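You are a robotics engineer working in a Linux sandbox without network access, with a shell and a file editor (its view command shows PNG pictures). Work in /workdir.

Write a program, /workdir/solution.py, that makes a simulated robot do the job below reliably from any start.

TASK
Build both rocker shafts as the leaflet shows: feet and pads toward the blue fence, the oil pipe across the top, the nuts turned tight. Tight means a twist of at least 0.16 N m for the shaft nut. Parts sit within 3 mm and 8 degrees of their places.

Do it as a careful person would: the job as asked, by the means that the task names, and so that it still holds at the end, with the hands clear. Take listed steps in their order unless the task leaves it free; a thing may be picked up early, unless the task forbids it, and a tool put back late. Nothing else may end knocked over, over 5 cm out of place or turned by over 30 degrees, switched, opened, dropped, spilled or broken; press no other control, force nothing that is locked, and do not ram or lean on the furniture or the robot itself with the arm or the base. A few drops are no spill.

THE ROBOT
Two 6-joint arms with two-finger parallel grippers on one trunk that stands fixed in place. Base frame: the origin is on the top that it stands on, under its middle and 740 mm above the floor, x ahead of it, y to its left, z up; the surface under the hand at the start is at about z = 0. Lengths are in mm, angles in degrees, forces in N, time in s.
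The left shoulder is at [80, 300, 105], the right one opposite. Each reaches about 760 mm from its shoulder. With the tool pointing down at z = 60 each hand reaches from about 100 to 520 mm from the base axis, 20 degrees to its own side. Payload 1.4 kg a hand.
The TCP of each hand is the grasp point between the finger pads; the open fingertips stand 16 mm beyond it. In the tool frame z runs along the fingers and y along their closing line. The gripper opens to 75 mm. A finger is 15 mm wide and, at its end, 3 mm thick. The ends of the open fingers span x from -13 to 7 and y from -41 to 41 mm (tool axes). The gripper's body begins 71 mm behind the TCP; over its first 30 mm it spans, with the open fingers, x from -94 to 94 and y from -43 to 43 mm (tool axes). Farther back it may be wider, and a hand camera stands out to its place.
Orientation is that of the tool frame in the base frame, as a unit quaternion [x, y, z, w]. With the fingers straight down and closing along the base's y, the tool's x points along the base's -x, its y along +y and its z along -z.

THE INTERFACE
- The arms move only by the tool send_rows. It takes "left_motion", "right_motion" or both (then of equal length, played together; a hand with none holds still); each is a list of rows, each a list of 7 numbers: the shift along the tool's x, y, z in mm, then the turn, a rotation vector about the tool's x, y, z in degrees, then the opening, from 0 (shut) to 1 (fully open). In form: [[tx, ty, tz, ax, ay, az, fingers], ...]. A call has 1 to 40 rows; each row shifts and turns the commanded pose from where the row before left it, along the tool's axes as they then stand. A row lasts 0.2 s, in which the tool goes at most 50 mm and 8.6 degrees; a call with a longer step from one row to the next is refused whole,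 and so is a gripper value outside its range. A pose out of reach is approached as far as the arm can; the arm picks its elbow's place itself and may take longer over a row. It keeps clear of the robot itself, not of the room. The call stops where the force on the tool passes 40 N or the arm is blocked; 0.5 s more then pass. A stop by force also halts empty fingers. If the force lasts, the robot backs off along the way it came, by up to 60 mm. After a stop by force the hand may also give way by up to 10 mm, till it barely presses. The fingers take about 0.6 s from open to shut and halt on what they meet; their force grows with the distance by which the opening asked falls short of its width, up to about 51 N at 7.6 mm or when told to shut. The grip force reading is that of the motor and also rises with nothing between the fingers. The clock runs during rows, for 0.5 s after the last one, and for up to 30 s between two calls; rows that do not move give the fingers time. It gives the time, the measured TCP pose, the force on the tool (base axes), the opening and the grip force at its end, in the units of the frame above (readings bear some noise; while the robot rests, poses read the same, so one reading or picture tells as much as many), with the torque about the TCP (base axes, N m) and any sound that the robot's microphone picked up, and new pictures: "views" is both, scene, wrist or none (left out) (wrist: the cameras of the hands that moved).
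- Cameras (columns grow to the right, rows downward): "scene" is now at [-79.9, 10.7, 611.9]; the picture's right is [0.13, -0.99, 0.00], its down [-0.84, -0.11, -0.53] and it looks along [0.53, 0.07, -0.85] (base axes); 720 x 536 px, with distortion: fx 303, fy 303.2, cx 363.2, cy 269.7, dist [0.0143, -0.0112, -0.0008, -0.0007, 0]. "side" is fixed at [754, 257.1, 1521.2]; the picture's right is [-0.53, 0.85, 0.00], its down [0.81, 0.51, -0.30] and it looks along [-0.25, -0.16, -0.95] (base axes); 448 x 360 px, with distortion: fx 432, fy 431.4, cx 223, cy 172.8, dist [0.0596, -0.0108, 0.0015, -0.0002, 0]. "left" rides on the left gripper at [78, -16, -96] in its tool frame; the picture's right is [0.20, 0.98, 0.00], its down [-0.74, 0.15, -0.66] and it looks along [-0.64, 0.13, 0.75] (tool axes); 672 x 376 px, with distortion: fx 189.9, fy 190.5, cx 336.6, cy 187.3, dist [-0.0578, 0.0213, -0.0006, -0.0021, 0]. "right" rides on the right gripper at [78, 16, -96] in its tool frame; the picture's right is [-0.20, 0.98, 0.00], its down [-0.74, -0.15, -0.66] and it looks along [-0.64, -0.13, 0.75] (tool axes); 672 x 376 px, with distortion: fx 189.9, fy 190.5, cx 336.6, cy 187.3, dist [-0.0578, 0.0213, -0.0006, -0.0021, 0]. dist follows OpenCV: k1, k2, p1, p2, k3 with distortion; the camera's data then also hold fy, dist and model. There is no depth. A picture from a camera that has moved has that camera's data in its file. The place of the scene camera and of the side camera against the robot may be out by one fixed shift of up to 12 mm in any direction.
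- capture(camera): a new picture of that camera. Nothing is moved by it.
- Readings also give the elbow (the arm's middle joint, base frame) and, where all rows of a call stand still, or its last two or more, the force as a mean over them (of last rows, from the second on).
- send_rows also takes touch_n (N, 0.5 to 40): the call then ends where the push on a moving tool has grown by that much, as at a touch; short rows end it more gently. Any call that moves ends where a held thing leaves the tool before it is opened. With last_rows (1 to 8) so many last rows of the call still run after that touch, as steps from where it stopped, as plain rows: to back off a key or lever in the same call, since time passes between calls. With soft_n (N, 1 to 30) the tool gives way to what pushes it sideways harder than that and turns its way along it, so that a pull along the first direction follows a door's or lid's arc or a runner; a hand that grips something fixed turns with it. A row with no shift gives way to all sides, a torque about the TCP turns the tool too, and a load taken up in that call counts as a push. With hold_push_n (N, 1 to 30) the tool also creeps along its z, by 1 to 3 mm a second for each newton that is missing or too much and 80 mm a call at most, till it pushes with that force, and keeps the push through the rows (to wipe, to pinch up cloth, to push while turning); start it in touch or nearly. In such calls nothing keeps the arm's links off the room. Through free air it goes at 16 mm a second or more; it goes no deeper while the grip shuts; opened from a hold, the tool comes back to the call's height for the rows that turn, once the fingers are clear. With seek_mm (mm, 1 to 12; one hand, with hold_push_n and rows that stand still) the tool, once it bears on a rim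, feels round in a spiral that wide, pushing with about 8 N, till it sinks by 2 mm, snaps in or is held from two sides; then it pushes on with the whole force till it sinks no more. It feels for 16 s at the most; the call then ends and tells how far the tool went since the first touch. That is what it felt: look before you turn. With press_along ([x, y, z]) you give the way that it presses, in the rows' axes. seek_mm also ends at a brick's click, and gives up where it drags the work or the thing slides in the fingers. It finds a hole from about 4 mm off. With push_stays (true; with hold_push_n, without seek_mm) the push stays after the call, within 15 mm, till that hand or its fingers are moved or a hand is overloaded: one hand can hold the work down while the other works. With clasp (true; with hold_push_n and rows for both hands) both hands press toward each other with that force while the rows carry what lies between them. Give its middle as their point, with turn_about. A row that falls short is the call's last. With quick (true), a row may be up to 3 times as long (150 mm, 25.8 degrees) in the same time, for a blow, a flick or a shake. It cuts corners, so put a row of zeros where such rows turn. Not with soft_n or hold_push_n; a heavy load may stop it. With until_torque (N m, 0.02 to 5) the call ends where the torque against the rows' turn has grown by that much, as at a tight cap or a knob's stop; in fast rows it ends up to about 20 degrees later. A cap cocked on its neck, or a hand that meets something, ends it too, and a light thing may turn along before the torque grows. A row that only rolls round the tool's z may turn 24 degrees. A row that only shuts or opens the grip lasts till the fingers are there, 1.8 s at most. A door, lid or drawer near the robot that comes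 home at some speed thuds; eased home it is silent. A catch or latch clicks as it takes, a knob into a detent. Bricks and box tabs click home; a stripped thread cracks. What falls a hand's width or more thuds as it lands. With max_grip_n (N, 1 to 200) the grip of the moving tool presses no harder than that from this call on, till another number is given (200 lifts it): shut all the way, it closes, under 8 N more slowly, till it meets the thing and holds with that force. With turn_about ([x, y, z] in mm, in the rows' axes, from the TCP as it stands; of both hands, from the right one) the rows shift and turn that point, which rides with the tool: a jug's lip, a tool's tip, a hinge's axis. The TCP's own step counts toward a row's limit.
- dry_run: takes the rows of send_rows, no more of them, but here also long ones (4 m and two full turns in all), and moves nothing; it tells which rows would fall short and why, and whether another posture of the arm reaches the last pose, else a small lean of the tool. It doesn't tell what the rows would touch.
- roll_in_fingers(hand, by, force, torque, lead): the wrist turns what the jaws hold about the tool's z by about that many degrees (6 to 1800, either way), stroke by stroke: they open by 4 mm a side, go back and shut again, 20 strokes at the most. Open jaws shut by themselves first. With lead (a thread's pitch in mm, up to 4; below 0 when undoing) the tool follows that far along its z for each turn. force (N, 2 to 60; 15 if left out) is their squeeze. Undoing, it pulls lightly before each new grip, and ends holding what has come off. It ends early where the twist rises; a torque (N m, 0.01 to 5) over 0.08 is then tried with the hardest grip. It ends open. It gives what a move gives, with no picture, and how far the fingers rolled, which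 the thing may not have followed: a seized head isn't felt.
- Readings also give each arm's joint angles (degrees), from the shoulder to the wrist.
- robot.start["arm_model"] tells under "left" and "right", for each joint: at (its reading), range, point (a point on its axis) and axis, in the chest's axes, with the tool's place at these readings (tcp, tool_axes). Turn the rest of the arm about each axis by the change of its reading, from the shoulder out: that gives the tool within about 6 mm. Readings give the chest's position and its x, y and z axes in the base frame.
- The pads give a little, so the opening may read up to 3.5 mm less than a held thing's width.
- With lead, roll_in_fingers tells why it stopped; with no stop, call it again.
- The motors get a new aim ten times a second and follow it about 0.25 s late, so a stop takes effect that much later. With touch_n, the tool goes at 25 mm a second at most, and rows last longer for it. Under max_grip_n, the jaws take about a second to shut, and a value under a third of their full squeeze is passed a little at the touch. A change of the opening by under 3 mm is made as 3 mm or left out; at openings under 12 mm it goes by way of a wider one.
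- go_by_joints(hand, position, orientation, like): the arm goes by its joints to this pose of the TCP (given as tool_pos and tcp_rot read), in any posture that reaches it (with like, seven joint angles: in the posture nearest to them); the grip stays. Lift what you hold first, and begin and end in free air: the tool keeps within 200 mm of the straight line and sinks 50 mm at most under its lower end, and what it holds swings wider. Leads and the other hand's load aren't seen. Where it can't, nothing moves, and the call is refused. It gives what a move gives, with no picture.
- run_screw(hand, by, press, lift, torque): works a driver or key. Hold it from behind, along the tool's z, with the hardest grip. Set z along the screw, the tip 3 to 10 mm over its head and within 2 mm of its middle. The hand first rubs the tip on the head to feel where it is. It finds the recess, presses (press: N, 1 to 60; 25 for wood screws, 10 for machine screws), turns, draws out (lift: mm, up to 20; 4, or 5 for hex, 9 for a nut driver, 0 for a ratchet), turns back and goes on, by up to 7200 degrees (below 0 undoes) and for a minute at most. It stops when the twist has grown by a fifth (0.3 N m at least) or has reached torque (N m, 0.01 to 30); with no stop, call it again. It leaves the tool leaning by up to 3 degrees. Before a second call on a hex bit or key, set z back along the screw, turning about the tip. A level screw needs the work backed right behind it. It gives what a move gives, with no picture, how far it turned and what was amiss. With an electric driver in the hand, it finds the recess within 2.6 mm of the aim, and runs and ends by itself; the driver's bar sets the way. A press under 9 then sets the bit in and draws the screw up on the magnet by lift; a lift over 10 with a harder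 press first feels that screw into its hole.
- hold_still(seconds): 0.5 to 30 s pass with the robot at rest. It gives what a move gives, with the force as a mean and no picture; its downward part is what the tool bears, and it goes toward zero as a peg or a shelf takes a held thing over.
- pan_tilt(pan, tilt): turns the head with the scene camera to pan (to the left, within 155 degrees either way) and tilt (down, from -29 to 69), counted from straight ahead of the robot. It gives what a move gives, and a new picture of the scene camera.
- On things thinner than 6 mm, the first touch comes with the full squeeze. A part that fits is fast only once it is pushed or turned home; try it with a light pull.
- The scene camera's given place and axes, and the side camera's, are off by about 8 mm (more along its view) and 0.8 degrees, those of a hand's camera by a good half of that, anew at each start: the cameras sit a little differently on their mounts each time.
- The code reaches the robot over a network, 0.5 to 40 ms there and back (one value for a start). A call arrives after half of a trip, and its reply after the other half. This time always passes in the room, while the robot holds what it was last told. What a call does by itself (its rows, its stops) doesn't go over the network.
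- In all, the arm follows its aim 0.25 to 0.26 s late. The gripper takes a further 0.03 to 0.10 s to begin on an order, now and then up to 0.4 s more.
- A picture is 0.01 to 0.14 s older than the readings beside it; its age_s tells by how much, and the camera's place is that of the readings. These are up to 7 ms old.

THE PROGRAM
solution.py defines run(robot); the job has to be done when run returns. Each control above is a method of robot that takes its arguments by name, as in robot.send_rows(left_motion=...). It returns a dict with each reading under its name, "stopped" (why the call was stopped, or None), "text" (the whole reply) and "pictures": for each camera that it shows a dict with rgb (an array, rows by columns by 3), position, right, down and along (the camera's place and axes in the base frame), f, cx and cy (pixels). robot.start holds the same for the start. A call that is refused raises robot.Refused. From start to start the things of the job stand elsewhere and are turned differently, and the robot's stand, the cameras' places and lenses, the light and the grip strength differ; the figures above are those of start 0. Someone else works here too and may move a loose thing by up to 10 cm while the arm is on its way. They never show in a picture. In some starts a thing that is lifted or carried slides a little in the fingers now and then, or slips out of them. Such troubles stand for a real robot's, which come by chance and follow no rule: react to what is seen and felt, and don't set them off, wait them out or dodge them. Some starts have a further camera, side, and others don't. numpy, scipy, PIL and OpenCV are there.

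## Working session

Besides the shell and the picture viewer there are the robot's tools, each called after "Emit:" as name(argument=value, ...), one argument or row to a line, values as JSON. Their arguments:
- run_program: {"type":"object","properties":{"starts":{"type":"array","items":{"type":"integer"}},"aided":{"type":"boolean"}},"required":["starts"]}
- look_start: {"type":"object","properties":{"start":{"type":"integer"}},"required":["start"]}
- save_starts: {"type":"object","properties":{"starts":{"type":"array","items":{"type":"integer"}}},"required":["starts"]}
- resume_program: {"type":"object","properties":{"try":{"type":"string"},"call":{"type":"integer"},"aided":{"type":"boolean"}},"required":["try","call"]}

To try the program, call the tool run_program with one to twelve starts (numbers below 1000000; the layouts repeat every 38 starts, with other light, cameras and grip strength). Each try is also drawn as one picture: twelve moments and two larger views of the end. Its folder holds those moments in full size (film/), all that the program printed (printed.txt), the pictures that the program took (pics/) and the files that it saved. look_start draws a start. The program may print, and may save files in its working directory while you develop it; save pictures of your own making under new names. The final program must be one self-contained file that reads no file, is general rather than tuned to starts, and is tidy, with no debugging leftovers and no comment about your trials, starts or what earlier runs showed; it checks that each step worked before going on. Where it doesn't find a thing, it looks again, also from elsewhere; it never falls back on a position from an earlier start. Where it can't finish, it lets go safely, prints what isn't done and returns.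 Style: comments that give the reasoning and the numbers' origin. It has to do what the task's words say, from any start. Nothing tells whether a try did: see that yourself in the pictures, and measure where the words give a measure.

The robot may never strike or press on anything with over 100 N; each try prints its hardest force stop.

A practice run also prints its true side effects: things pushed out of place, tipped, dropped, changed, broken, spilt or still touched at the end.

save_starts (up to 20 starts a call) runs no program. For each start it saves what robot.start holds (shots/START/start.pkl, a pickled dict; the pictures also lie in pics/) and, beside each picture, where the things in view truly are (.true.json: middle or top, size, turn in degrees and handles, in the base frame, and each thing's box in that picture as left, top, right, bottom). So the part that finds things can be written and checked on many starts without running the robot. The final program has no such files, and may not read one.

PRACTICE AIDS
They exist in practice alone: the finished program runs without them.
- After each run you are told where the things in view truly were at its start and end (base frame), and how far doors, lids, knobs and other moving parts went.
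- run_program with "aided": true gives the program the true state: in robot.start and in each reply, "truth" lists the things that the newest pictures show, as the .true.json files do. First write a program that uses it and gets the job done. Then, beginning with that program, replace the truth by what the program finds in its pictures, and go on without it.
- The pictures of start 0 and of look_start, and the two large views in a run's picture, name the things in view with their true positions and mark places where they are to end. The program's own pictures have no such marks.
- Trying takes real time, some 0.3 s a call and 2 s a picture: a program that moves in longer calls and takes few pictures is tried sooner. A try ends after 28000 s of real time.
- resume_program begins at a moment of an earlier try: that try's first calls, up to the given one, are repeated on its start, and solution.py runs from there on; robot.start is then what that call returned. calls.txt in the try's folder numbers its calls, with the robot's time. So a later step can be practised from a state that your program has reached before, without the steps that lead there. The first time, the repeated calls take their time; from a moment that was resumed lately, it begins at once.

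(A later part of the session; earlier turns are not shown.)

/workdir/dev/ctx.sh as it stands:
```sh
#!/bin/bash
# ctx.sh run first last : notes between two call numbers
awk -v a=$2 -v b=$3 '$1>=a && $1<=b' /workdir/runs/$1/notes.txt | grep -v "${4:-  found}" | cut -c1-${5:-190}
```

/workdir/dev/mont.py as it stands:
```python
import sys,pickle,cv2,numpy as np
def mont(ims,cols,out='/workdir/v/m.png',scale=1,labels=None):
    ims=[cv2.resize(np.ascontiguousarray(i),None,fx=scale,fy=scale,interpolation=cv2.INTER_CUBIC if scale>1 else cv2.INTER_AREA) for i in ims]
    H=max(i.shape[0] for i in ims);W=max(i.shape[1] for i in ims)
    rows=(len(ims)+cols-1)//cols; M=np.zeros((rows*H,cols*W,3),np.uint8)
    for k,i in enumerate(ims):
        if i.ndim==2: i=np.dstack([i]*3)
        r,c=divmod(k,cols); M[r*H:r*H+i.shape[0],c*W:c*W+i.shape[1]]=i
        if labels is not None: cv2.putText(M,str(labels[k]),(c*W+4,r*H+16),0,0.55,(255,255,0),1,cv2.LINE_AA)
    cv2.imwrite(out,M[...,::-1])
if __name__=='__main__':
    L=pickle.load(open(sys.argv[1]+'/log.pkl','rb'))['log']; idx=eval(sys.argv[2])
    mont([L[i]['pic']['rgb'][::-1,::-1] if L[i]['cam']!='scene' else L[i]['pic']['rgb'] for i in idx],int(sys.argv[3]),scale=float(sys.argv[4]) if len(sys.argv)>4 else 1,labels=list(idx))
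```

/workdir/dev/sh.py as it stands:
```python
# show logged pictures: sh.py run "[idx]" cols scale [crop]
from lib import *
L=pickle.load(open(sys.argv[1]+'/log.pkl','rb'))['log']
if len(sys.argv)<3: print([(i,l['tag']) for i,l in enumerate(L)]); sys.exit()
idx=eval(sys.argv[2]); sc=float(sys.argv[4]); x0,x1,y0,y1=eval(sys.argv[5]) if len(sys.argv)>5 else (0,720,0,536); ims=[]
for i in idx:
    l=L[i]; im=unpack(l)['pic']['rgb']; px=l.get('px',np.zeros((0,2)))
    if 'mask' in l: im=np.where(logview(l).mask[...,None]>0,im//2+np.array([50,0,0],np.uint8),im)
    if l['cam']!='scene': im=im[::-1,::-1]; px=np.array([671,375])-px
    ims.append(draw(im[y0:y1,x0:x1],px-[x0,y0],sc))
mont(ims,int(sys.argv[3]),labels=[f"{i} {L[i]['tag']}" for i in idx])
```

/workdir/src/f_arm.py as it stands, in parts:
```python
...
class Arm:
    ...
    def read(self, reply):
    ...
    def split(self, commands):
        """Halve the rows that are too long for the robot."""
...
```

```bash
cd /workdir/dev; ./ctx.sh 028_start76 50 1100 "  found\|  fixture\|lookout\|  load\|  down\|survey \[\]" 200 | awk 'NR<=150' | cut -c1-210
```

```text
  67 p4   SNAP 67 0 clock [183.4]
  67 p4   plan pedestal [None, None, None, None]
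  67 p4     shift 20.48 left [ 128.8 -139.9] lean 0.00 tool [-0.2  0.  -1. ] at [-0.   1.9 20.8] skew [ 0.  -0.  -0.1] gap 70.00 to [352.8 429.8   0. ] lean 0.00
  72 p5     see pedestal [ 0.3  0.1  0.8 -0.   0.1 -0.  -2.6 -1.2  1.2] 0.71 colour 0.00
  78 p6     see pedestal [-0.  -0.   0.1  0.   0.  -0.   0.1  0.1  0.3] 0.65 colour False
  82 p6     grasp off [ 1.8 -0.3  2.1  0.2  0.4  0.1]
  83 p6     gap 33.10
  88 p6     set down [ 3.8 -0.1 -0.6 -0.2 -0.8 -0.2]
  95 p8   examine pedestal [353.5 422.7   0. ] 51.93 at [351.3 424.7   0. ] lean 0.00 yaw -142.94 [7.2 0.  0. ]
  95 p8   plan pedestal [26, None, None, None]
  95 p8     chosen 26.00 left [351.3 424.7] pitch 25 heading 90.00 to [351.4 112.8] -89.57 drop 42.10
  98 p9     see pedestal [ 0.6 -0.2  1.5  0.2 -0.  -0.1  1.6 -0.5 -0.5] 0.67 colour 0.00
 101 p10    see pedestal [-0.1  0.   0.2  0.  -0.   0.  -0.2  0.2  0.1] 0.67 colour False
 101 p10    grasp off [-0.9  0.4 -0.6 -0.1  0.1  0. ]
 102 p10    gap 33.00
 106 p11  DROP pedestal [357.8 295.6  90.9] 84.71
 106 p11  TROUBLE dropped on purpose
 123 p16  survey [('ped', 4, 3, 4)]
 130 p19  examine pedestal [346.3 385.    0. ] 55.22 at [346. 385.   0.] lean 0.00 yaw -144.43 [7.8 0.  0. ]
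 136 p21  examine pedestal [ 274.4 -342.9    0. ] 49.78 at [ 274.3 -342.7    0. ] lean 0.00 yaw -13.53 [6.6 0.  0. ]
 140 p23  examine pedestal [ 547.3 -184.7    0. ] 37.86 at [ 549.1 -184.3    0. ] lean 0.00 yaw 27.32 [6. 0. 0.]
 144 p25  examine pedestal [ 174.4 -229.5    0. ] 8.00
 144 p25  plan pedestal [None, None, 25]
 144 p25    chosen 25.00 left [346. 385.] pitch 25 heading 90.00 to [351.4 112.8] -89.57 drop 42.10
 149 p26    see pedestal [ 0.2 -0.   0.5  0.   0.  -0.   0.7  0.3 -0.3] 0.66 colour 0.00
 152 p27    see pedestal [ 0.1 -0.1  0.1 -0.  -0.   0.   0.2 -0.1  0.1] 0.70 colour False
 152 p27    grasp off [-0.9 -0.7 -0.5  0.2 -0.2  0.1]
 153 p27    gap 32.90
 162 p30    entry [ -1.4   1.9 127.3   0.5   0.2   0.5] [ 4.5 -4.1  1.7]
 169 p31    seated pedestal 40.00 [ 0.1  0.1  0.8 -0.2] 0.63 73 colour 0.00
 169 p31  SNAP 169 1 clock [458.0]
 169 p31  survey [('ped', 4, 2, 3)]
 171 p32  survey [('ped', 4, 2, 3)]
 173 p33  survey [('ped', 4, 2, 3)]
 175 p34  survey [('ped', 4, 2, 3)]
 177 p35  survey [('ped', 4, 2, 3)]
 179 p36  survey [('ped', 4, 2, 3)]
 181 p37  survey [('ped', 4, 2, 3)]
 187 p40  examine pedestal [ 209.2 -278.2    0. ] 48.66 at [ 209.1 -276.9    0. ] lean 0.00 yaw -102.02 [7.1 0.  0. ]
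 187 p40  plan pedestal [None, None, 21]
 187 p40    chosen 21.33 right [ 274.3 -342.7] pitch 35 heading 90.00 to [352.4 -17.2] -89.57 drop 34.10
 193 p41    see pedestal [ 0.3  0.   0.4 -0.   0.  -0.  -0.9  1.4  0.5] 0.71 colour 0.00
 195 p42    see pedestal [ 0.2  0.3  0.   0.  -0.1 -0.   0.7  0.5 -0.6] 0.67 colour False
 195 p42    grasp off [-0.7  0.5 -2.  -0.3 -0.1 -0.2]
 196 p42    gap 32.90
 200 p43  DROP pedestal [ 301.3 -266.8   96.3] 65.56
 200 p43  TROUBLE dropped on purpose
 223 p50  examine pedestal [ 298.2 -171.9    0. ] 53.74 at [ 301.9 -172.7   -0. ] lean 0.00 yaw -173.70 [7.3 0.  0. ]
 223 p50  plan pedestal [24, None, None]
 223 p50    chosen 24.50 left [ 301.9 -172.7] pitch 35 heading 90.00 to [352.4 -17.2] -89.57 drop 34.10
 228 p51    see pedestal [-0.1 -0.  -0.1 -0.   0.   0.  -0.7  1.2  0.3] 0.70 colour 0.00
 231 p52    see pedestal [ 0.2 -0.1 -0.2 -0.  -0.1  0.   0.5 -0.8  0.3] 0.66 colour False
 235 p52    grasp off [-2.   0.1 -2.8 -0.3 -0.   0.2]
 236 p52    gap 33.00
 247 p55    entry [  0.5  -1.3 126.4  -0.2   0.6  -0.5] [ 3.8 -5.2  2.3]
 255 p56    seated pedestal 40.00 [-0.1 -0.2  0.7 -0.4] 0.78 63 colour 0.00
 255 p56  SNAP 255 2 clock [691.8]
 255 p56  plan washer [24, 24, 24, 24]
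 255 p56    chosen 23.50 right [ 444.8 -191.1] pitch 40 heading -0.00 to [351.4 112.8] 30.43 drop 16.10
 261 p57    see washer [-0.2 -0.  -0.2  0.  -0.  -0.   0.4 -0.   0. ] 0.86 colour 0.00
 264 p58    see washer [ 0.4  0.  -0.1  0.   0.   0.   0.8  0.   0. ] 0.83 colour False
 264 p58    grasp off [ 1.   0.4 -0.3  0.1  0.3 -0.1]
 265 p58    gap 29.80
 269 p59  DROP washer [449.1 -66.   87.1] 91.25
 269 p59  TROUBLE dropped on purpose
 292 p66  examine washer [445. -70.   0.] 8.00
 296 p68  examine washer [450. -38.   0.] 8.00
 300 p70  examine washer [ 440. -110.    0.] 34.53 at [ 444.3 -128.5   12.1] lean 0.00 yaw -120.00 [ 8.6 10.   0. ]
 304 p72  examine washer [ 335. -235.    0.] 8.00
 308 p74  examine washer [470. -50.   0.] 8.00
 312 p76  examine washer [341.8  67.7  11.7] 8.00
 316 p78  examine washer [342.1  27.7  11.7] 8.00
 316 p78  survey [('was', 4, 3, 4)]
 320 p79  survey [('was', 4, 3, 4)]
 322 p80  survey [('was', 4, 3, 4)]
 324 p81  survey [('was', 4, 3, 4)]
 328 p82  survey [('was', 4, 3, 4)]
 330 p83  survey [('was', 3, 3, 4)]
 332 p84  survey [('was', 3, 3, 4)]
 334 p85  survey [('was', 3, 3, 4)]
 336 p86  survey [('was', 3, 3, 4)]
 338 p87  survey [('was', 3, 3, 4)]
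 340 p88  survey [('was', 3, 3, 4)]
 342 p89  survey [('was', 3, 3, 4)]
 344 p90  survey [('was', 3, 3, 4)]
 346 p91  survey [('was', 3, 3, 4)]
 353 p94  examine washer [ -15.  -136.7    0. ] 8.00
 357 p96  examine washer [-35.7 -44.3   0. ] 8.00
 357 p96  TROUBLE no clear way for the right arm
 380 p103 examine washer [457.5 -62.5   0. ] 8.00
 384 p105 examine washer [341.8  67.7  11.7] 8.00
 388 p107 examine washer [342.1  27.7  11.7] 8.00
 388 p107 survey [('was', 3, 3, 4)]
 392 p108 survey [('was', 3, 3, 4)]
 394 p109 survey [('was', 3, 3, 4)]
 398 p110 survey [('was', 3, 3, 4)]
 400 p111 survey [('was', 3, 3, 4)]
 404 p112 survey [('was', 3, 3, 4)]
 406 p113 survey [('was', 3, 3, 4)]
 408 p114 survey [('was', 3, 3, 4)]
 410 p115 survey [('was', 3, 3, 4)]
 412 p116 survey [('was', 3, 3, 4)]
 414 p117 survey [('was', 3, 3, 4)]
 416 p118 survey [('was', 3, 3, 4)]
 418 p119 survey [('was', 3, 3, 4)]
 420 p120 survey [('was', 3, 3, 4)]
 424 p123 examine washer [749. 276.   0.] 8.00
 427 p123 TROUBLE the left arm fell short
 431 p123 TROUBLE the left arm fell short
 453 p130 examine washer [450.  -62.9   0. ] 8.00
 456 p132 examine washer [440. -40.   0.] 8.00
 460 p134 examine washer [470. -50.   0.] 8.00
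 464 p136 examine washer [ 440. -110.    0.] 34.30 at [ 444.  -127.8   11.5] lean 0.00 yaw -150.04 [ 8.4 10.   0. ]
 468 p138 examine washer [464. -12.   0.] 8.00
 472 p140 examine washer [341.8  67.7  11.7] 8.00
 476 p142 examine washer [342.1  27.7  11.7] 8.00
 476 p142 survey [('was', 3, 3, 4)]
 480 p143 survey [('was', 3, 3, 4)]
 484 p144 survey [('was', 3, 3, 4)]
 488 p145 survey [('was', 3, 3, 4)]
 490 p146 survey [('was', 3, 3, 4)]
 492 p147 survey [('was', 3, 3, 4)]
 494 p148 survey [('was', 3, 3, 4)]
 496 p149 survey [('was', 3, 3, 4)]
 498 p150 survey [('was', 3, 3, 4)]
 500 p151 survey [('was', 3, 3, 4)]
 502 p152 survey [('was', 3, 3, 4)]
 504 p153 survey [('was', 3, 3, 4)]
 506 p154 survey [('was', 3, 3, 4)]
 508 p155 survey [('was', 3, 3, 4)]
 514 p158 examine washer [464. 108.   0.] 8.00
 518 p160 examine washer [465. -85.   0.] 33.33 at [ 444.  -128.6   11. ] lean 0.00 yaw -120.02 [ 8.5 10.   0. ]
 524 p162 examine washer [ 346.7 -326.7    0. ] 8.00
 529 p164 examine washer [738. 254.   0.] 8.00
 529 p164 TROUBLE no clear way for the left arm
 551 p171 examine washer [472.5 -37.5   0. ] 8.00
 558 p173 examine washer [ 430. -150.    0.] 35.85 at [ 446.5 -129.2   10.1] lean 0.00 yaw -15.03 [ 8.6 10.   0. ]
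 562 p175 examine washer [480. -60.   0.] 8.00
 566 p177 examine washer [446.7 -66.7   0. ] 8.00
 566 p177 survey [('was', 4, 3, 4)]
 568 p178 survey [('was', 4, 3, 4)]
 570 p179 survey [('was', 3, 3, 4)]
 574 p180 survey [('was', 3, 3, 4)]
 576 p181 survey [('was', 3, 3, 4)]
 578 p182 survey [('was', 3, 3, 4)]
 582 p183 survey [('was', 3, 3, 4)]
 584 p184 survey [('was', 3, 3, 4)]
 588 p185 survey [('was', 3, 3, 4)]
 590 p186 survey [('was', 3, 3, 4)]
 592 p187 survey [('was', 3, 3, 4)]
```

```bash
cd /workdir/dev; export OMP_NUM_THREADS=1; ./ctx.sh 028_start76 600 1100 "  found\|  fixture\|lookout\|  load\|  down\|survey \[\|examine washer.* 8.00" 200 | cut -c1-230; python sh.py ../runs/028_start76 "[65,66,67,68]" 2 1.1
```

```text
 606 p193 examine washer [ 443.5 -252.1   12. ] 44.45 at [ 444.2 -253.    11.9] lean 0.00 yaw -15.00 [8.7 0.  0. ]
 609 p195 examine washer [ 444.3 -314.9   12. ] 43.33 at [ 444.6 -314.5   12.7] lean 0.00 yaw -165.00 [8.7 0.  0. ]
 609 p195 plan washer [24, 24, 24]
 609 p195   chosen 24.50 right [ 444.6 -314.5] pitch 40 heading -0.00 to [351.4 112.8] 30.43 drop 16.10
 612 p196   see washer [-0.3 -0.  -0.3 -0.  -0.   0.   0.5 -1.8  0. ] 0.84 colour 0.00
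 617 p197   see washer [ 0.   0.1 -0.2  0.  -0.  -0.  -0.4 -0.7  0. ] 0.84 colour False
 620 p197   grasp off [-0.5  0.8 -0.6 -0.  -0.2 -0.1]
 621 p197   gap 29.80
 636 p200   entry [  2.9  -1.4 130.5   0.1  -0.8  -0.3] [4.2 7.3 3.9]
 644 p201   seated washer 62.00 [ 0.  -0.3 -0.3 -0. ] 0.89 20 colour 0.00
 644 p201 SNAP 644 3 clock [1840.2]
 674 p215 plan washer [24, 24]
 674 p215   chosen 24.40 right [ 444.2 -253. ] pitch 30 heading -0.00 to [352.4 -17.2] 15.43 drop 28.10
 680 p216   see washer [-0.1  0.  -0.3  0.  -0.  -0.   0.9 -0.7  0. ] 0.83 colour 0.00
 683 p217   see washer [ 0.1 -0.1 -0.2  0.  -0.   0.   1.1  0.4  0. ] 0.82 colour False
 683 p217   grasp off [-0.2 -0.3 -2.  -0.2  0.   0.2]
 684 p217   gap 29.80
 688 p218 DROP washer [ 433.1 -231.6   82.2] 87.93
 688 p218 TROUBLE dropped on purpose
 711 p225 examine washer [ 485. -194.    0.] 45.19 at [ 495.1 -197.2    0. ] lean 0.00 yaw 179.97 [8.8 0.  0. ]
 728 p233 examine washer [460. -90.   0.] 30.30 at [ 444.1 -127.9   10.5] lean 0.00 yaw -30.03 [ 8.5 10.   0. ]
 819 p275 plan washer [25, 25]
 819 p275   chosen 25.40 right [ 444.1 -127.9] pitch 40 heading -0.00 to [352.4 -17.2] 0.43 drop 16.10
 822 p276   see washer [ 0.1 -0.   0.   0.   0.  -0.   1.9  2.7 -0. ] 0.86 colour 0.00
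 825 p277   see washer [ 0.6  0.4  0.4 -0.  -0.   0.   1.6 -1.9  0. ] 0.83 colour False
 827 p277   grasp off [-1.3 -0.5 -1.1 -0.3 -0.2  0.2]
 828 p277   gap 29.80
 841 p280   entry [  2.7   1.6 129.8   0.3  -1.6   0. ] [5.6 4.4 2.7]
 849 p281   seated washer 62.00 [ 0.5  0.1  0.2 -0. ] 0.84 19 colour 0.00
 849 p281 SNAP 849 4 clock [2436.8]
 849 p281 plan inlet rocker [15, None]
 849 p281   chosen 15.15 left [252.3 418.8] pitch 35 heading 25.00 to [351.4 112.8] -89.57 drop 24.10
 855 p282   see inlet rocker [ 1.1  0.   1.3 -0.   0.2 -0.  -1.9 -0.2 -0.1] 0.66 colour 0.00
 858 p283   see inlet rocker [ 0.6  0.1  0.7 -0.   0.   0.   0.2  0.2  0.1] 0.56 colour False
 858 p283   grasp off [-0.1  0.7  0.5  0.2  0.  -0. ]
 859 p283   gap 33.10
 864 p284 TROUBLE the left arm fell short
 887 p291 examine inlet rocker [282.7 296.4   0. ] 29.61 at [272.1 247.9   0. ] lean 0.00 yaw 49.66 [5.2 0.  1.5]
 891 p293 examine inlet rocker [575.7 -15.4   0. ] 47.03 at [577.  -15.4   0. ] lean 0.00 yaw 168.16 [6.7 0.  0. ]
 891 p293 plan inlet rocker [None, 13]
 891 p293   shift 16.65 left [272.1 247.9] lean 0.00 tool [ 0.3  0.  -1. ] at [ 2.8 -0.  18.4] skew [ 0. -0.  0.] gap 54.00 to [328.8 416.1   0. ] lean 0.00
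 894 p294   see inlet rocker [-0.  -0.  -0.   0.   0.   0.  -1.6 -0.5 -0.1] 0.49 colour 0.06
 894 p294 TROUBLE the inlet rocker isn't where it was
 917 p301 examine inlet rocker [281.6 296.3   0. ] 38.63 at [272.8 294.1  24.3] lean 158.59 yaw 68.52 [ 5.8 10.   0. ]
 917 p301 plan inlet rocker [None, None]
 917 p301   shift 16.53 left [577.  -15.4] lean 0.00 tool [-0.6 -0.1 -0.8] at [ 5.5 -3.1 19.2] skew [ 2.6 -0.9 -4.6] gap 70.00 to [359.8 411.8   0. ] lean 0.00
 920 p302   see inlet rocker [-0.3 -0.  -0.3 -0.  -0.   0.  -1.   1.  -0.1] 0.66 colour 0.00
 924 p303   see inlet rocker [-0.1  0.1 -0.2 -0.  -0.   0.   0.  -0.7 -0.2] 0.56 colour False
 926 p303   grasp off [-1.   0.1  0.4  0.4 -0.1 -0.2]
 927 p303   gap 33.10
 931 p303   set down [-0.1  0.4  0.9  0.2  0.2 -0. ]
 939 p305 examine inlet rocker [357.4 420.1   0. ] 66.74 at [360.2 411.4   0. ] lean 0.00 yaw -66.78 [7.6 0.  0. ]
 939 p305 plan inlet rocker [23, None]
 939 p305   chosen 22.51 left [360.2 411.4] pitch 40 heading 25.00 to [351.4 112.8] -89.57 drop 4.10
 942 p306   see inlet rocker [ 0.2 -0.   0.2  0.  -0.  -0.   0.5 -0.1 -0.7] 0.64 colour 0.00
 945 p307   see inlet rocker [ 0.2  0.   0.1  0.  -0.1 -0.   0.3 -0.5 -1.1] 0.53 colour False
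 945 p307   grasp off [-1.   0.  -1.5 -0.8 -0.1 -1.1]
 946 p307   gap 33.10
 959 p310   entry [ -3.1   0.1 123.6  -0.5   0.3   0.6] [ 3.9 -3.3  0.8]
 967 p311   seated inlet rocker 66.00 [ 0.1 -0.6  0.1  0.7] 0.70 69 colour 0.03
 967 p311 SNAP 967 5 clock [2752.7]
1001 p325 plan exhaust rocker [None]
1001 p325   shift 16.57 right [ 93.9 152.1] lean 0.00 tool [-0.1  0.1 -1. ] at [-0.9 -0.9 19.9] skew [ 4.4  0.  -1.2] gap 70.00 to [ 403.5 -375.3    0. ] lean 0.00
1004 p326   see exhaust rocker [ 0.  -0.   0.1  0.   0.   0.  -0.6  0.2 -0.6] 0.77 colour 0.00
1006 p326 TROUBLE the right arm fell short
1028 p333 examine exhaust rocker [-94.9 148.2   0. ] 8.00
1032 p335 examine exhaust rocker [-99.4 225.8   0. ] 8.00
1036 p337 examine exhaust rocker [156.6 203.8   0. ] 50.70 at [ 93.3 152.2   0. ] lean 0.00 yaw 36.45 [7.5 0.  0. ]
1041 p339 examine exhaust rocker [-71.2 108.5   0. ] 8.00
1045 p341 examine exhaust rocker [-58.3 185.8   0. ] 8.00
1049 p343 examine exhaust rocker [341.8  67.7  11.7] 8.00
1052 p345 examine exhaust rocker [342.1  27.7  11.7] 8.00
1089 p361 examine exhaust rocker [ 10. 245.   0.] 8.00
1093 p363 examine exhaust rocker [-110.9   28.9    0. ] 8.00
1093 p363 TROUBLE no clear way for the left arm
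1096 p363 TROUBLE no clear way for the left arm
1099 p363 TROUBLE no clear way for the left arm
```

View /workdir/v/m.png

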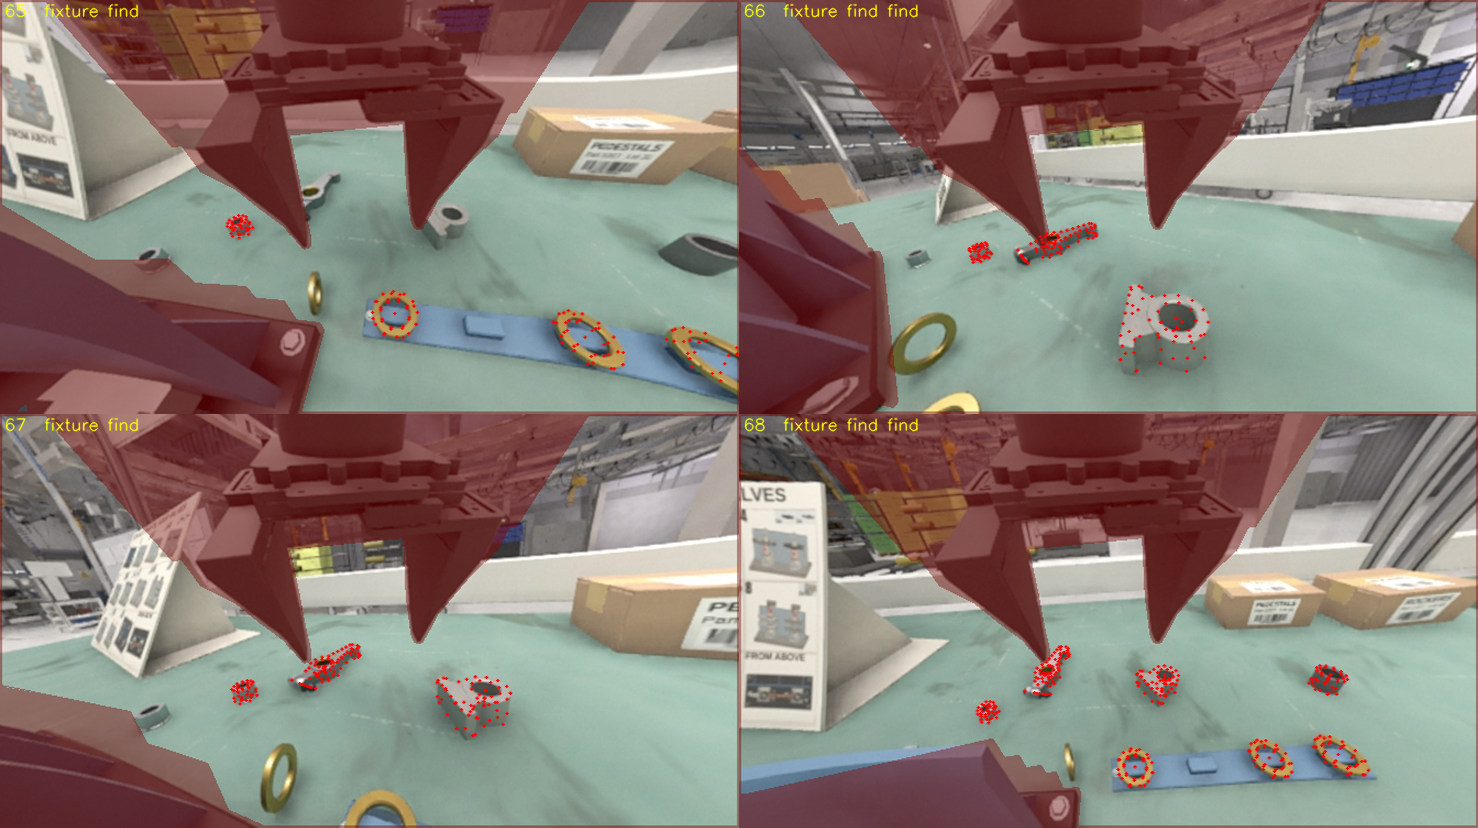

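```bash
cd /workdir/dev; export OMP_NUM_THREADS=1; python - <<'E'
exec(open("/workdir/dev/lib.py").read())
for run in ('028_start76','026_start81'):
  C=pickle.load(open(f'../runs/{run}/log.pkl','rb'))['calls']
  for c in C:
    t=c['out'].get('text','')
    if 'out of reach' in t or 'fall' in t:
        h=c.get('h') or [k for k in c['args'] if 'motion' in k][0][:-7]
        print(c['n'],h,[l for l in t.split('\n') if 'reach' in l][0][:330]); print('   at',np.array(c['out'][h+'_joint angles'])[[0,1,3,4,5,6]],c['out'][h+'_tool_pos'],'rows',len(c['args'][h+'_motion']))
        n=[x for x in C if x['n']>=c['n'] and 'cmds' in x][0]; print('   cmd',n['cmds'][0],n['cmds'][-1])
C=pickle.load(open(f'../runs/028_start76/log.pkl','rb'))['calls']
for c in C:
    if 858<=c['n']<=876 or 1088<=c['n']<=1096:
        o=c['out']; print(c['n'],c['name'],o.get('left_tool_pos'),o.get('left_finger_gap'),np.array(o.get('left_joint angles',[0]*7))[[0,1,3,4,5,6]])
E
cat keep4.py | head -40
```

```text
426 left left hand out of reach, approached as far as the arm can: row 3 (row 3: the arm would meet the robot's body; short by 32.0 mm and 5.0 degrees)
   at [125.1 -11.5  89.7  56.8  63.  -26. ] [-177.5, 63.2, 281.1] rows 10
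   cmd [-77.73  26.34  71.21  73.96  -2.98 -62.26] [-121.2     5.05   98.34   57.39   13.66   32.53]
430 left left hand out of reach, approached as far as the arm can: row 2 (row 2: the arm would meet the robot's body; short by 24.0 mm and 4.0 degrees)
   at [123.4 -15.3  87.   59.5  65.5 -24.8] [-155.9, 67.5, 309.9] rows 40
   cmd [-123.68  -14.34   87.02   59.15   24.68   24.37] [100.58  -9.3  100.85  85.64  -0.55  -0.47]
863 left left hand out of reach, approached as far as the arm can: row 1 (row 1: the arm can't take that pose from this posture; short by 0.0 mm and 3.0 degrees)
   at [ 45.1   1.7 129.1  41.7 145.  -16.1] [324.5, 237.4, 90.4] rows 2
   cmd [-45.57   2.02 127.76  41.54 -59.01  17.69] [-45.57   2.02 127.76  41.54 -59.01  17.69]
1005 right right hand out of reach, approached as far as the arm can: row 7 (row 7: the arm would meet the robot's body; short by 4.0 mm and 0.0 degrees)
   at [80.  43.4 66.1 65.5 89.6 51.5] [102.8, 145.3, 30.2] rows 10
   cmd [80.1  43.77 59.9  72.47 -1.23 51.08] [80.43 45.15 67.05 64.1   0.09 52.14]
860 left left hand out of reach, approached as far as the arm can: row 3 (row 3: the arm would meet the robot's body; short by 5.0 mm and 0.0 degrees)
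   at [-63.5  16.9 120.8  80.8  92.8   7.3] [112.4, 410.7, 55.6] rows 10
   cmd [ 63.74  17.58 119.48  81.99  -3.19  -7.83] [ 65.16  21.27 125.11  72.32  -3.89  -5.64]
858 capture None None [0 0 0 0 0 0]
859 send_rows [261.6, 416.6, 17.8] 33.1 [-17.3   3.  127.9  60.2 121.4 109.3]
860 send_rows [268.5, 407.5, 61.6] 33.1 [-15.    0.1 120.1  71.8 120.7 111.9]
861 capture None None [0 0 0 0 0 0]
862 send_rows [325.4, 238.5, 93.2] 33.1 [ 45.1   1.8 129.1  41.9 146.  -16.1]
863 send_rows [324.5, 237.4, 90.4] 64.0 [ 45.1   1.7 129.1  41.7 145.  -16.1]
864 go_by_joints [324.6, 237.5, 90.3] 64.0 [ 45.1   1.7 129.2  41.6 145.  -16.1]
865 go_by_joints [324.6, 237.5, 90.3] 64.0 [ 45.1   1.7 129.2  41.6 145.  -16.1]
866 send_rows [324.6, 237.5, 90.3] 64.0 [ 45.1   1.7 129.2  41.6 145.  -16.1]
867 send_rows [325.1, 238.7, 92.6] 64.0 [ 45.1   1.8 129.2  41.7 146.  -16. ]
868 send_rows [26.0, 493.9, 181.7] 64.0 [-100.1   -9.6   99.7   85.2   89.9    0.2]
869 go_by_joints [25.9, 494.0, 181.6] 64.0 [-100.    -9.6   99.7   85.2   90.     0.2]
870 send_rows [335.2, 297.4, 304.2] 64.0 [  0.1 -10.6  75.3  78.7  89.5   0.8]
871 go_by_joints [335.2, 297.4, 304.3] 64.0 [  0.1 -10.6  75.3  78.7  89.5   0.8]
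872 send_rows [335.4, 297.2, 304.8] 64.0 [  0.1 -10.6  75.2  78.6  89.5   0.8]
873 pan_tilt [335.5, 297.1, 305.0] 64.0 [  0.2 -10.6  75.2  78.6  89.5   0.8]
874 pan_tilt [335.5, 297.0, 305.2] 64.0 [  0.2 -10.6  75.1  78.6  89.5   0.8]
875 go_by_joints [335.4, 297.1, 305.1] 64.0 [  0.1 -10.6  75.2  78.6  89.4   0.8]
876 send_rows [23.5, 491.6, 181.7] 64.0 [-100.5  -10.   100.    85.2   90.3   -0.1]
1088 send_rows [6.8, 159.8, 137.9] 75.0 [118.8 -25.2 120.2  81.2  84.6 -56.1]
1089 capture None None [0 0 0 0 0 0]
1090 send_rows [-116.5, 102.3, 88.7] 75.0 [133.4  -3.9 115.5  61.6  78.8 -68.1]
1091 capture None None [0 0 0 0 0 0]
1092 send_rows [-135.5, 16.6, 97.6] 75.0 [126.5   7.1 103.1  53.1 104.8  46.6]
1093 capture None None [0 0 0 0 0 0]
1094 go_by_joints [-137.0, 14.8, 98.9] 75.0 [126.5   7.2 102.7  53.  104.8  46.6]
1095 send_rows [-136.9, 14.8, 98.9] 75.0 [126.5   7.2 102.7  53.  104.8  46.6]
1096 send_rows [-135.5, 17.5, 97.9] 75.0 [126.6   6.8 103.3  53.  104.7  46.6]
from keep import *
nb=31
def g(Q):
    sh,el,wr,pv,T,_=ch.links(Q); AB=arm_balls(ch,Q); E=np.concatenate([AB[:,:nb],carried(T,finger_balls(75)[::2])],1)
    return np.array([block_gaps([post(60,300,60,140),(60,300,1,0,25,85,15,70)],E).min(1),segment_gaps(sh,el,E).min(1)-50,block_gaps(MAST,np.concatenate([AB,E],1)).min(1)-5])
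G=g(q); m=G.min(0); print(np.percentile(m,(0,10,50,75,90,95,98,100)).round())
im=np.full((700,900,3),255,np.uint8)
GF=g(FREE).min(0)
for a,c in zip(FREE,GF):
    if c>5: cv2.circle(im,(int((a[2]-70)*9),int(690-a[3]*7)),2,(180,180,180),-1)
for a,c in zip(q,m): cv2.circle(im,(int((a[2]-70)*9),int(690-a[3]*7)),4,(0,0,255) if c>5 else (0,160,0),-1)
for x in range(70,170,10): cv2.putText(im,str(x),((x-70)*9,695),0,0.4,(0,0,0))
for y in range(0,100,10): cv2.putText(im,str(y),(0,690-y*7),0,0.4,(0,0,0))
cv2.imwrite('../v/m.png',im)
for i in np.argsort(-m)[:25]: print(q[i].round(),forward('left',q[i])[:3,3].round(),G[:,i].round())
```

```bash
cd /workdir; ls; wc -l src/*.py; ls dev; cat dev/mk2.sh; cat dev/h.py; cat dev/e19.py
```

```text
dev
pics
runs
shots
solution.py
src
start0
v
   252 src/a_geometry.py
   146 src/b_shapes.py
   178 src/c_parts.py
   255 src/d_vision.py
   216 src/e_room.py
   205 src/f_arm.py
   195 src/g_plan.py
   300 src/h_find.py
   271 src/i_moves.py
   493 src/j_job.py
  2511 total
all.sh
allt.pkl
arms.pkl
ba.py
base.py
cal1.py
cal2.py
cal3.py
cal4.py
cal5.py
cal6.py
cal7.py
cal8.py
cal9.py
calls.py
cam.py
ctx.sh
det.pkl
e1.py
e10.py
e11.py
e12.py
e13.py
e14.py
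e15.py
e16.py
e17.py
e18.py
e19.py
e2.py
e3.py
e4.py
e5.py
e6.py
e7.py
e8.py
e9.py
ed.py
edge.py
fing.pkl
fing1.py
fix1.py
fix2.py
fix3.py
fixtures.pkl
h.py
keep.py
keep2.py
keep3.py
keep4.py
kin.py
lag.py
layouts.py
lib.py
mk.sh
mk2.sh
mon.sh
mont.py
notes.txt
parts1.py
sh.py
short.py
sim.py
slips.py
sv.py
sw.py
t1.py
t10.py
t11.py
t12.py
t13.py
t14.py
t15.py
t16.py
t17.py
t18.py
t19.py
t2.py
t20.py
t21.py
t22.py
t23.py
t24.py
t3.py
t4.py
t5.py
t6.py
t7.py
t8.py
t9.py
t_fix.py
t_kin.py
#!/bin/bash
cat /workdir/src/[a-y]_*.py "$@" > /workdir/solution.py

# ---- dev harness
import pickle,time,io,zlib,traceback
np.set_printoptions(suppress=True,linewidth=200,precision=1)
LOG=[]; CALLS=[]; NOTES=[]; SNAP={}
def note(*a,fit=None,parts=None):
    if parts is not None and hasattr(parts[0],'log'):
        l=parts[0].log; l['mask']=np.packbits(parts[0].mask); l['frame']=parts[0].frame.copy(); l['tag']+=' find'
        l['px']=np.vstack([np.zeros((0,2))]+[parts[0].project(place(p.frame,p.kind.shape.points[::2])) for p in parts[1]]); l['found']=[(p.kind.name,p.frame,p.trust,p.features) for p in parts[1]]
    s=' '.join('%.2f'%x if isinstance(x,(float,np.floating)) else str(x) for x in a)
    NOTES.append('%4d p%-3d %s'%(CALLS[-1]['n'] if CALLS else 0,len(LOG)-1,s))
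    if fit is not None and hasattr(fit.view,'log'):
        l=fit.view.log; l['px']=np.vstack([l.get('px',np.zeros((0,2))),fit.visible(fit.x)[1]]); l['tag']=(l['tag']+' '+str(a[0]).strip())[:28]
def look(self):
    p=self.robot.capture(camera=self.hand)['pictures'][self.hand]
    v=View(p); v.cover_gripper(self.mount,self.gap); v.frame=self.tool@self.mount
    p=dict(p); p['jpg']=cv2.imencode('.webp',p.pop('rgb'),[cv2.IMWRITE_WEBP_QUALITY,101])[1]
    LOG.append(dict(cam=self.hand,h=self.hand,tag='',pic=p,frame=v.frame.copy(),mount=self.mount,gap=self.gap,q=self.q.copy(),n=CALLS[-1]['n'],
       chain=dict(vars(self.chain)),kind=self.kind and self.kind.name,hold=self.hold)); v.log=LOG[-1]
    return v
Arm.look=look
class Spy:
    def __init__(s,robot,n=0): s.r=robot; s.start=robot.start; s.Refused=robot.Refused; s.n=n
    def __getattr__(s,name):
        def call(**k):
            out=getattr(s.r,name)(**k); s.n+=name!='dry_run'
            CALLS.append(dict(n=s.n,name=name,args=k,out={a:b for a,b in out.items() if a!='pictures'}))
            if out.get('stopped'): note('STOP',out['stopped'])
            if 'scene' in out.get('pictures',{}):
                p=dict(out['pictures']['scene']); p['jpg']=cv2.imencode('.webp',p.pop('rgb'),[cv2.IMWRITE_WEBP_QUALITY,101])[1]; LOG.append(dict(cam='scene',tag='scene',pic=p,n=s.n))
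            return out
        return call
_send=Arm.send
def send(self,commands,**o):
    try: return _send(self,commands,**o)
    finally: CALLS[-1].update(h=self.hand,cmds=np.array(commands),motors=self.motors.copy(),tool=self.tool)
Arm.send=send
CLS=lambda:{k:v for k,v in globals().items() if isinstance(v,type) and v.__module__==Arm.__module__}
def freeze(o):
    if isinstance(o,Kind): return ('@kind',o.name)
    if isinstance(o,Spy): return ('@robot',)
    if type(o).__name__ in CLS(): return ('@obj',type(o).__name__,id(o),{k:freeze(v) for k,v in vars(o).items() if k not in ('tones','slants','rgb','log')})
    if isinstance(o,list): return [freeze(x) for x in o]
    if isinstance(o,dict): return {freeze(k):freeze(v) for k,v in o.items()}
    return o.copy() if isinstance(o,np.ndarray) else o
def thaw(o,robot,seen):
    if isinstance(o,tuple) and o and isinstance(o[0],str) and o[0][:1]=='@':
        if o[0]=='@kind': return [k for k in KINDS if k.name==o[1]][0]
        if o[0]=='@robot': return robot
        if o[2] not in seen: seen[o[2]]=x=object.__new__(CLS()[o[1]]); vars(x).update({k:thaw(v,robot,seen) for k,v in o[3].items()})
        return seen[o[2]]
    if isinstance(o,list): return [thaw(x,robot,seen) for x in o]
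    if isinstance(o,dict): return {thaw(k,robot,seen):thaw(v,robot,seen) for k,v in o.items()}
    return o
def snap(job): SNAP[job.robot.n]=zlib.compress(pickle.dumps(freeze(job)),1); note('SNAP',job.robot.n,len(job.work.fitted),'clock',[c['out']['clock'] for c in CALLS if 'clock' in c['out']][-1:])
def restore(robot,run,n):
    job=thaw(pickle.loads(zlib.decompress(pickle.load(open('/workdir/runs/%s/log.pkl'%run,'rb'))['snap'][n])),robot,{})
    for a in job.arms.values(): a.command=None; a.bound_for=None
    vars(job).setdefault('setbacks',[]); vars(job).setdefault('lost_at',{}); vars(job).setdefault('last_place',None)
    if job.bench.bare.shape!=BENCH.shape[:2]: old=job.bench; job.bench=Bench(job.work.fixture); job.bench.parts=old.parts; job.stale=True
    vars(job.bench).setdefault('odd',job.bench.bare&False)
    return job
def save(**k):
    pickle.dump(dict(log=LOG,calls=CALLS,snap=SNAP,**k),open('log.pkl','wb')); open('notes.txt','w').write('\n'.join(NOTES)+'\n')
_head=Job.head_view
def head_view(s,*a):
    v=_head(s,*a); v.log=LOG[-1]; return v
Job.head_view=head_view
_step,_run,_check=Job.step,run,Job.check_rockers
UPTO=99; RESUME=None; JOB=[]
def step(s,kind,shaft):
    JOB[:]=[s]; s.asked=getattr(s,'asked',0)+1
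    if s.asked<=len(s.work.fitted): return
    if vars(s).pop('stale',0): s.overlook(s.head_views())
    snap(s)
    if len(s.work.fitted)>=UPTO: raise Trouble('enough')
    _step(s,kind,shaft)
def check(s):
    if s.asked<len(s.work.fitted): return []
    snap(s); return _check(s)
Job.step,Job.check_rockers=step,check
def run(robot):
    spy=Spy(robot,RESUME[1] if RESUME else 0)
    if RESUME:
        Job.__init__=lambda s,r:vars(s).update(vars(restore(r,*RESUME)),asked=0); Job.prepare=lambda s:None
    try: _run(spy)
    except Exception: note('CRASH',traceback.format_exc()); raise
    finally: save(fixture=JOB and JOB[0].work.fixture,parts=JOB and [(p.kind.name,p.frame,p.trust) for p in JOB[0].bench.parts])
# drop each part once on its way, tilted
DROPPED=set(); DRAW=np.random.default_rng(SEED)
def thread(a,work,seat,drop,room,_t=Hand.thread):
    s=JOB[0]; n=len(work.fitted)
    if n in DROPPED or n not in WHICH: return _t(a,work,seat,drop,room)
    DROPPED.add(n); N=4000; draw=DRAW; t=draw.uniform(0,SHARE)
    p0=a.part[:3,3]; at=p0+t*(seat[:3,3]-p0)*(1,1,0)+draw.normal(size=(N,3))*(20,20,0)+(0,0,1)*draw.uniform(0,30+100*t,(N,1))
    ax=turn(2,draw.uniform(0,360,N))[...,0]; tilt=draw.uniform(20,150,N)
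    F=pose(at=at)@nudge(np.c_[0*ax,ax*tilt[:,None]])@flat(0,0,0,draw.uniform(0,360,N))
    T=F@a.hold; q=a.chain.solve(T); ok=np.flatnonzero((leeway(q)>6)&(T[:,2,2]<0.1))
    ok=ok[room.clearance(a.chain,q[ok],np.vstack([finger_balls(a.gap+25),a.load_balls()]))>10]
    if not len(ok): return _t(a,work,seat,drop,room)
    b=ok[np.argmax(np.minimum(tilt[ok],draw.choice((60,90,150,150)))+draw.random(len(ok))*10)]
    a.travel(q[b],room,a.load_balls()); a.grip(min(75,a.width+30)); note('DROP',a.kind.name,at[b],tilt[b]); raise Trouble('dropped on purpose')
Hand.thread=thread
```

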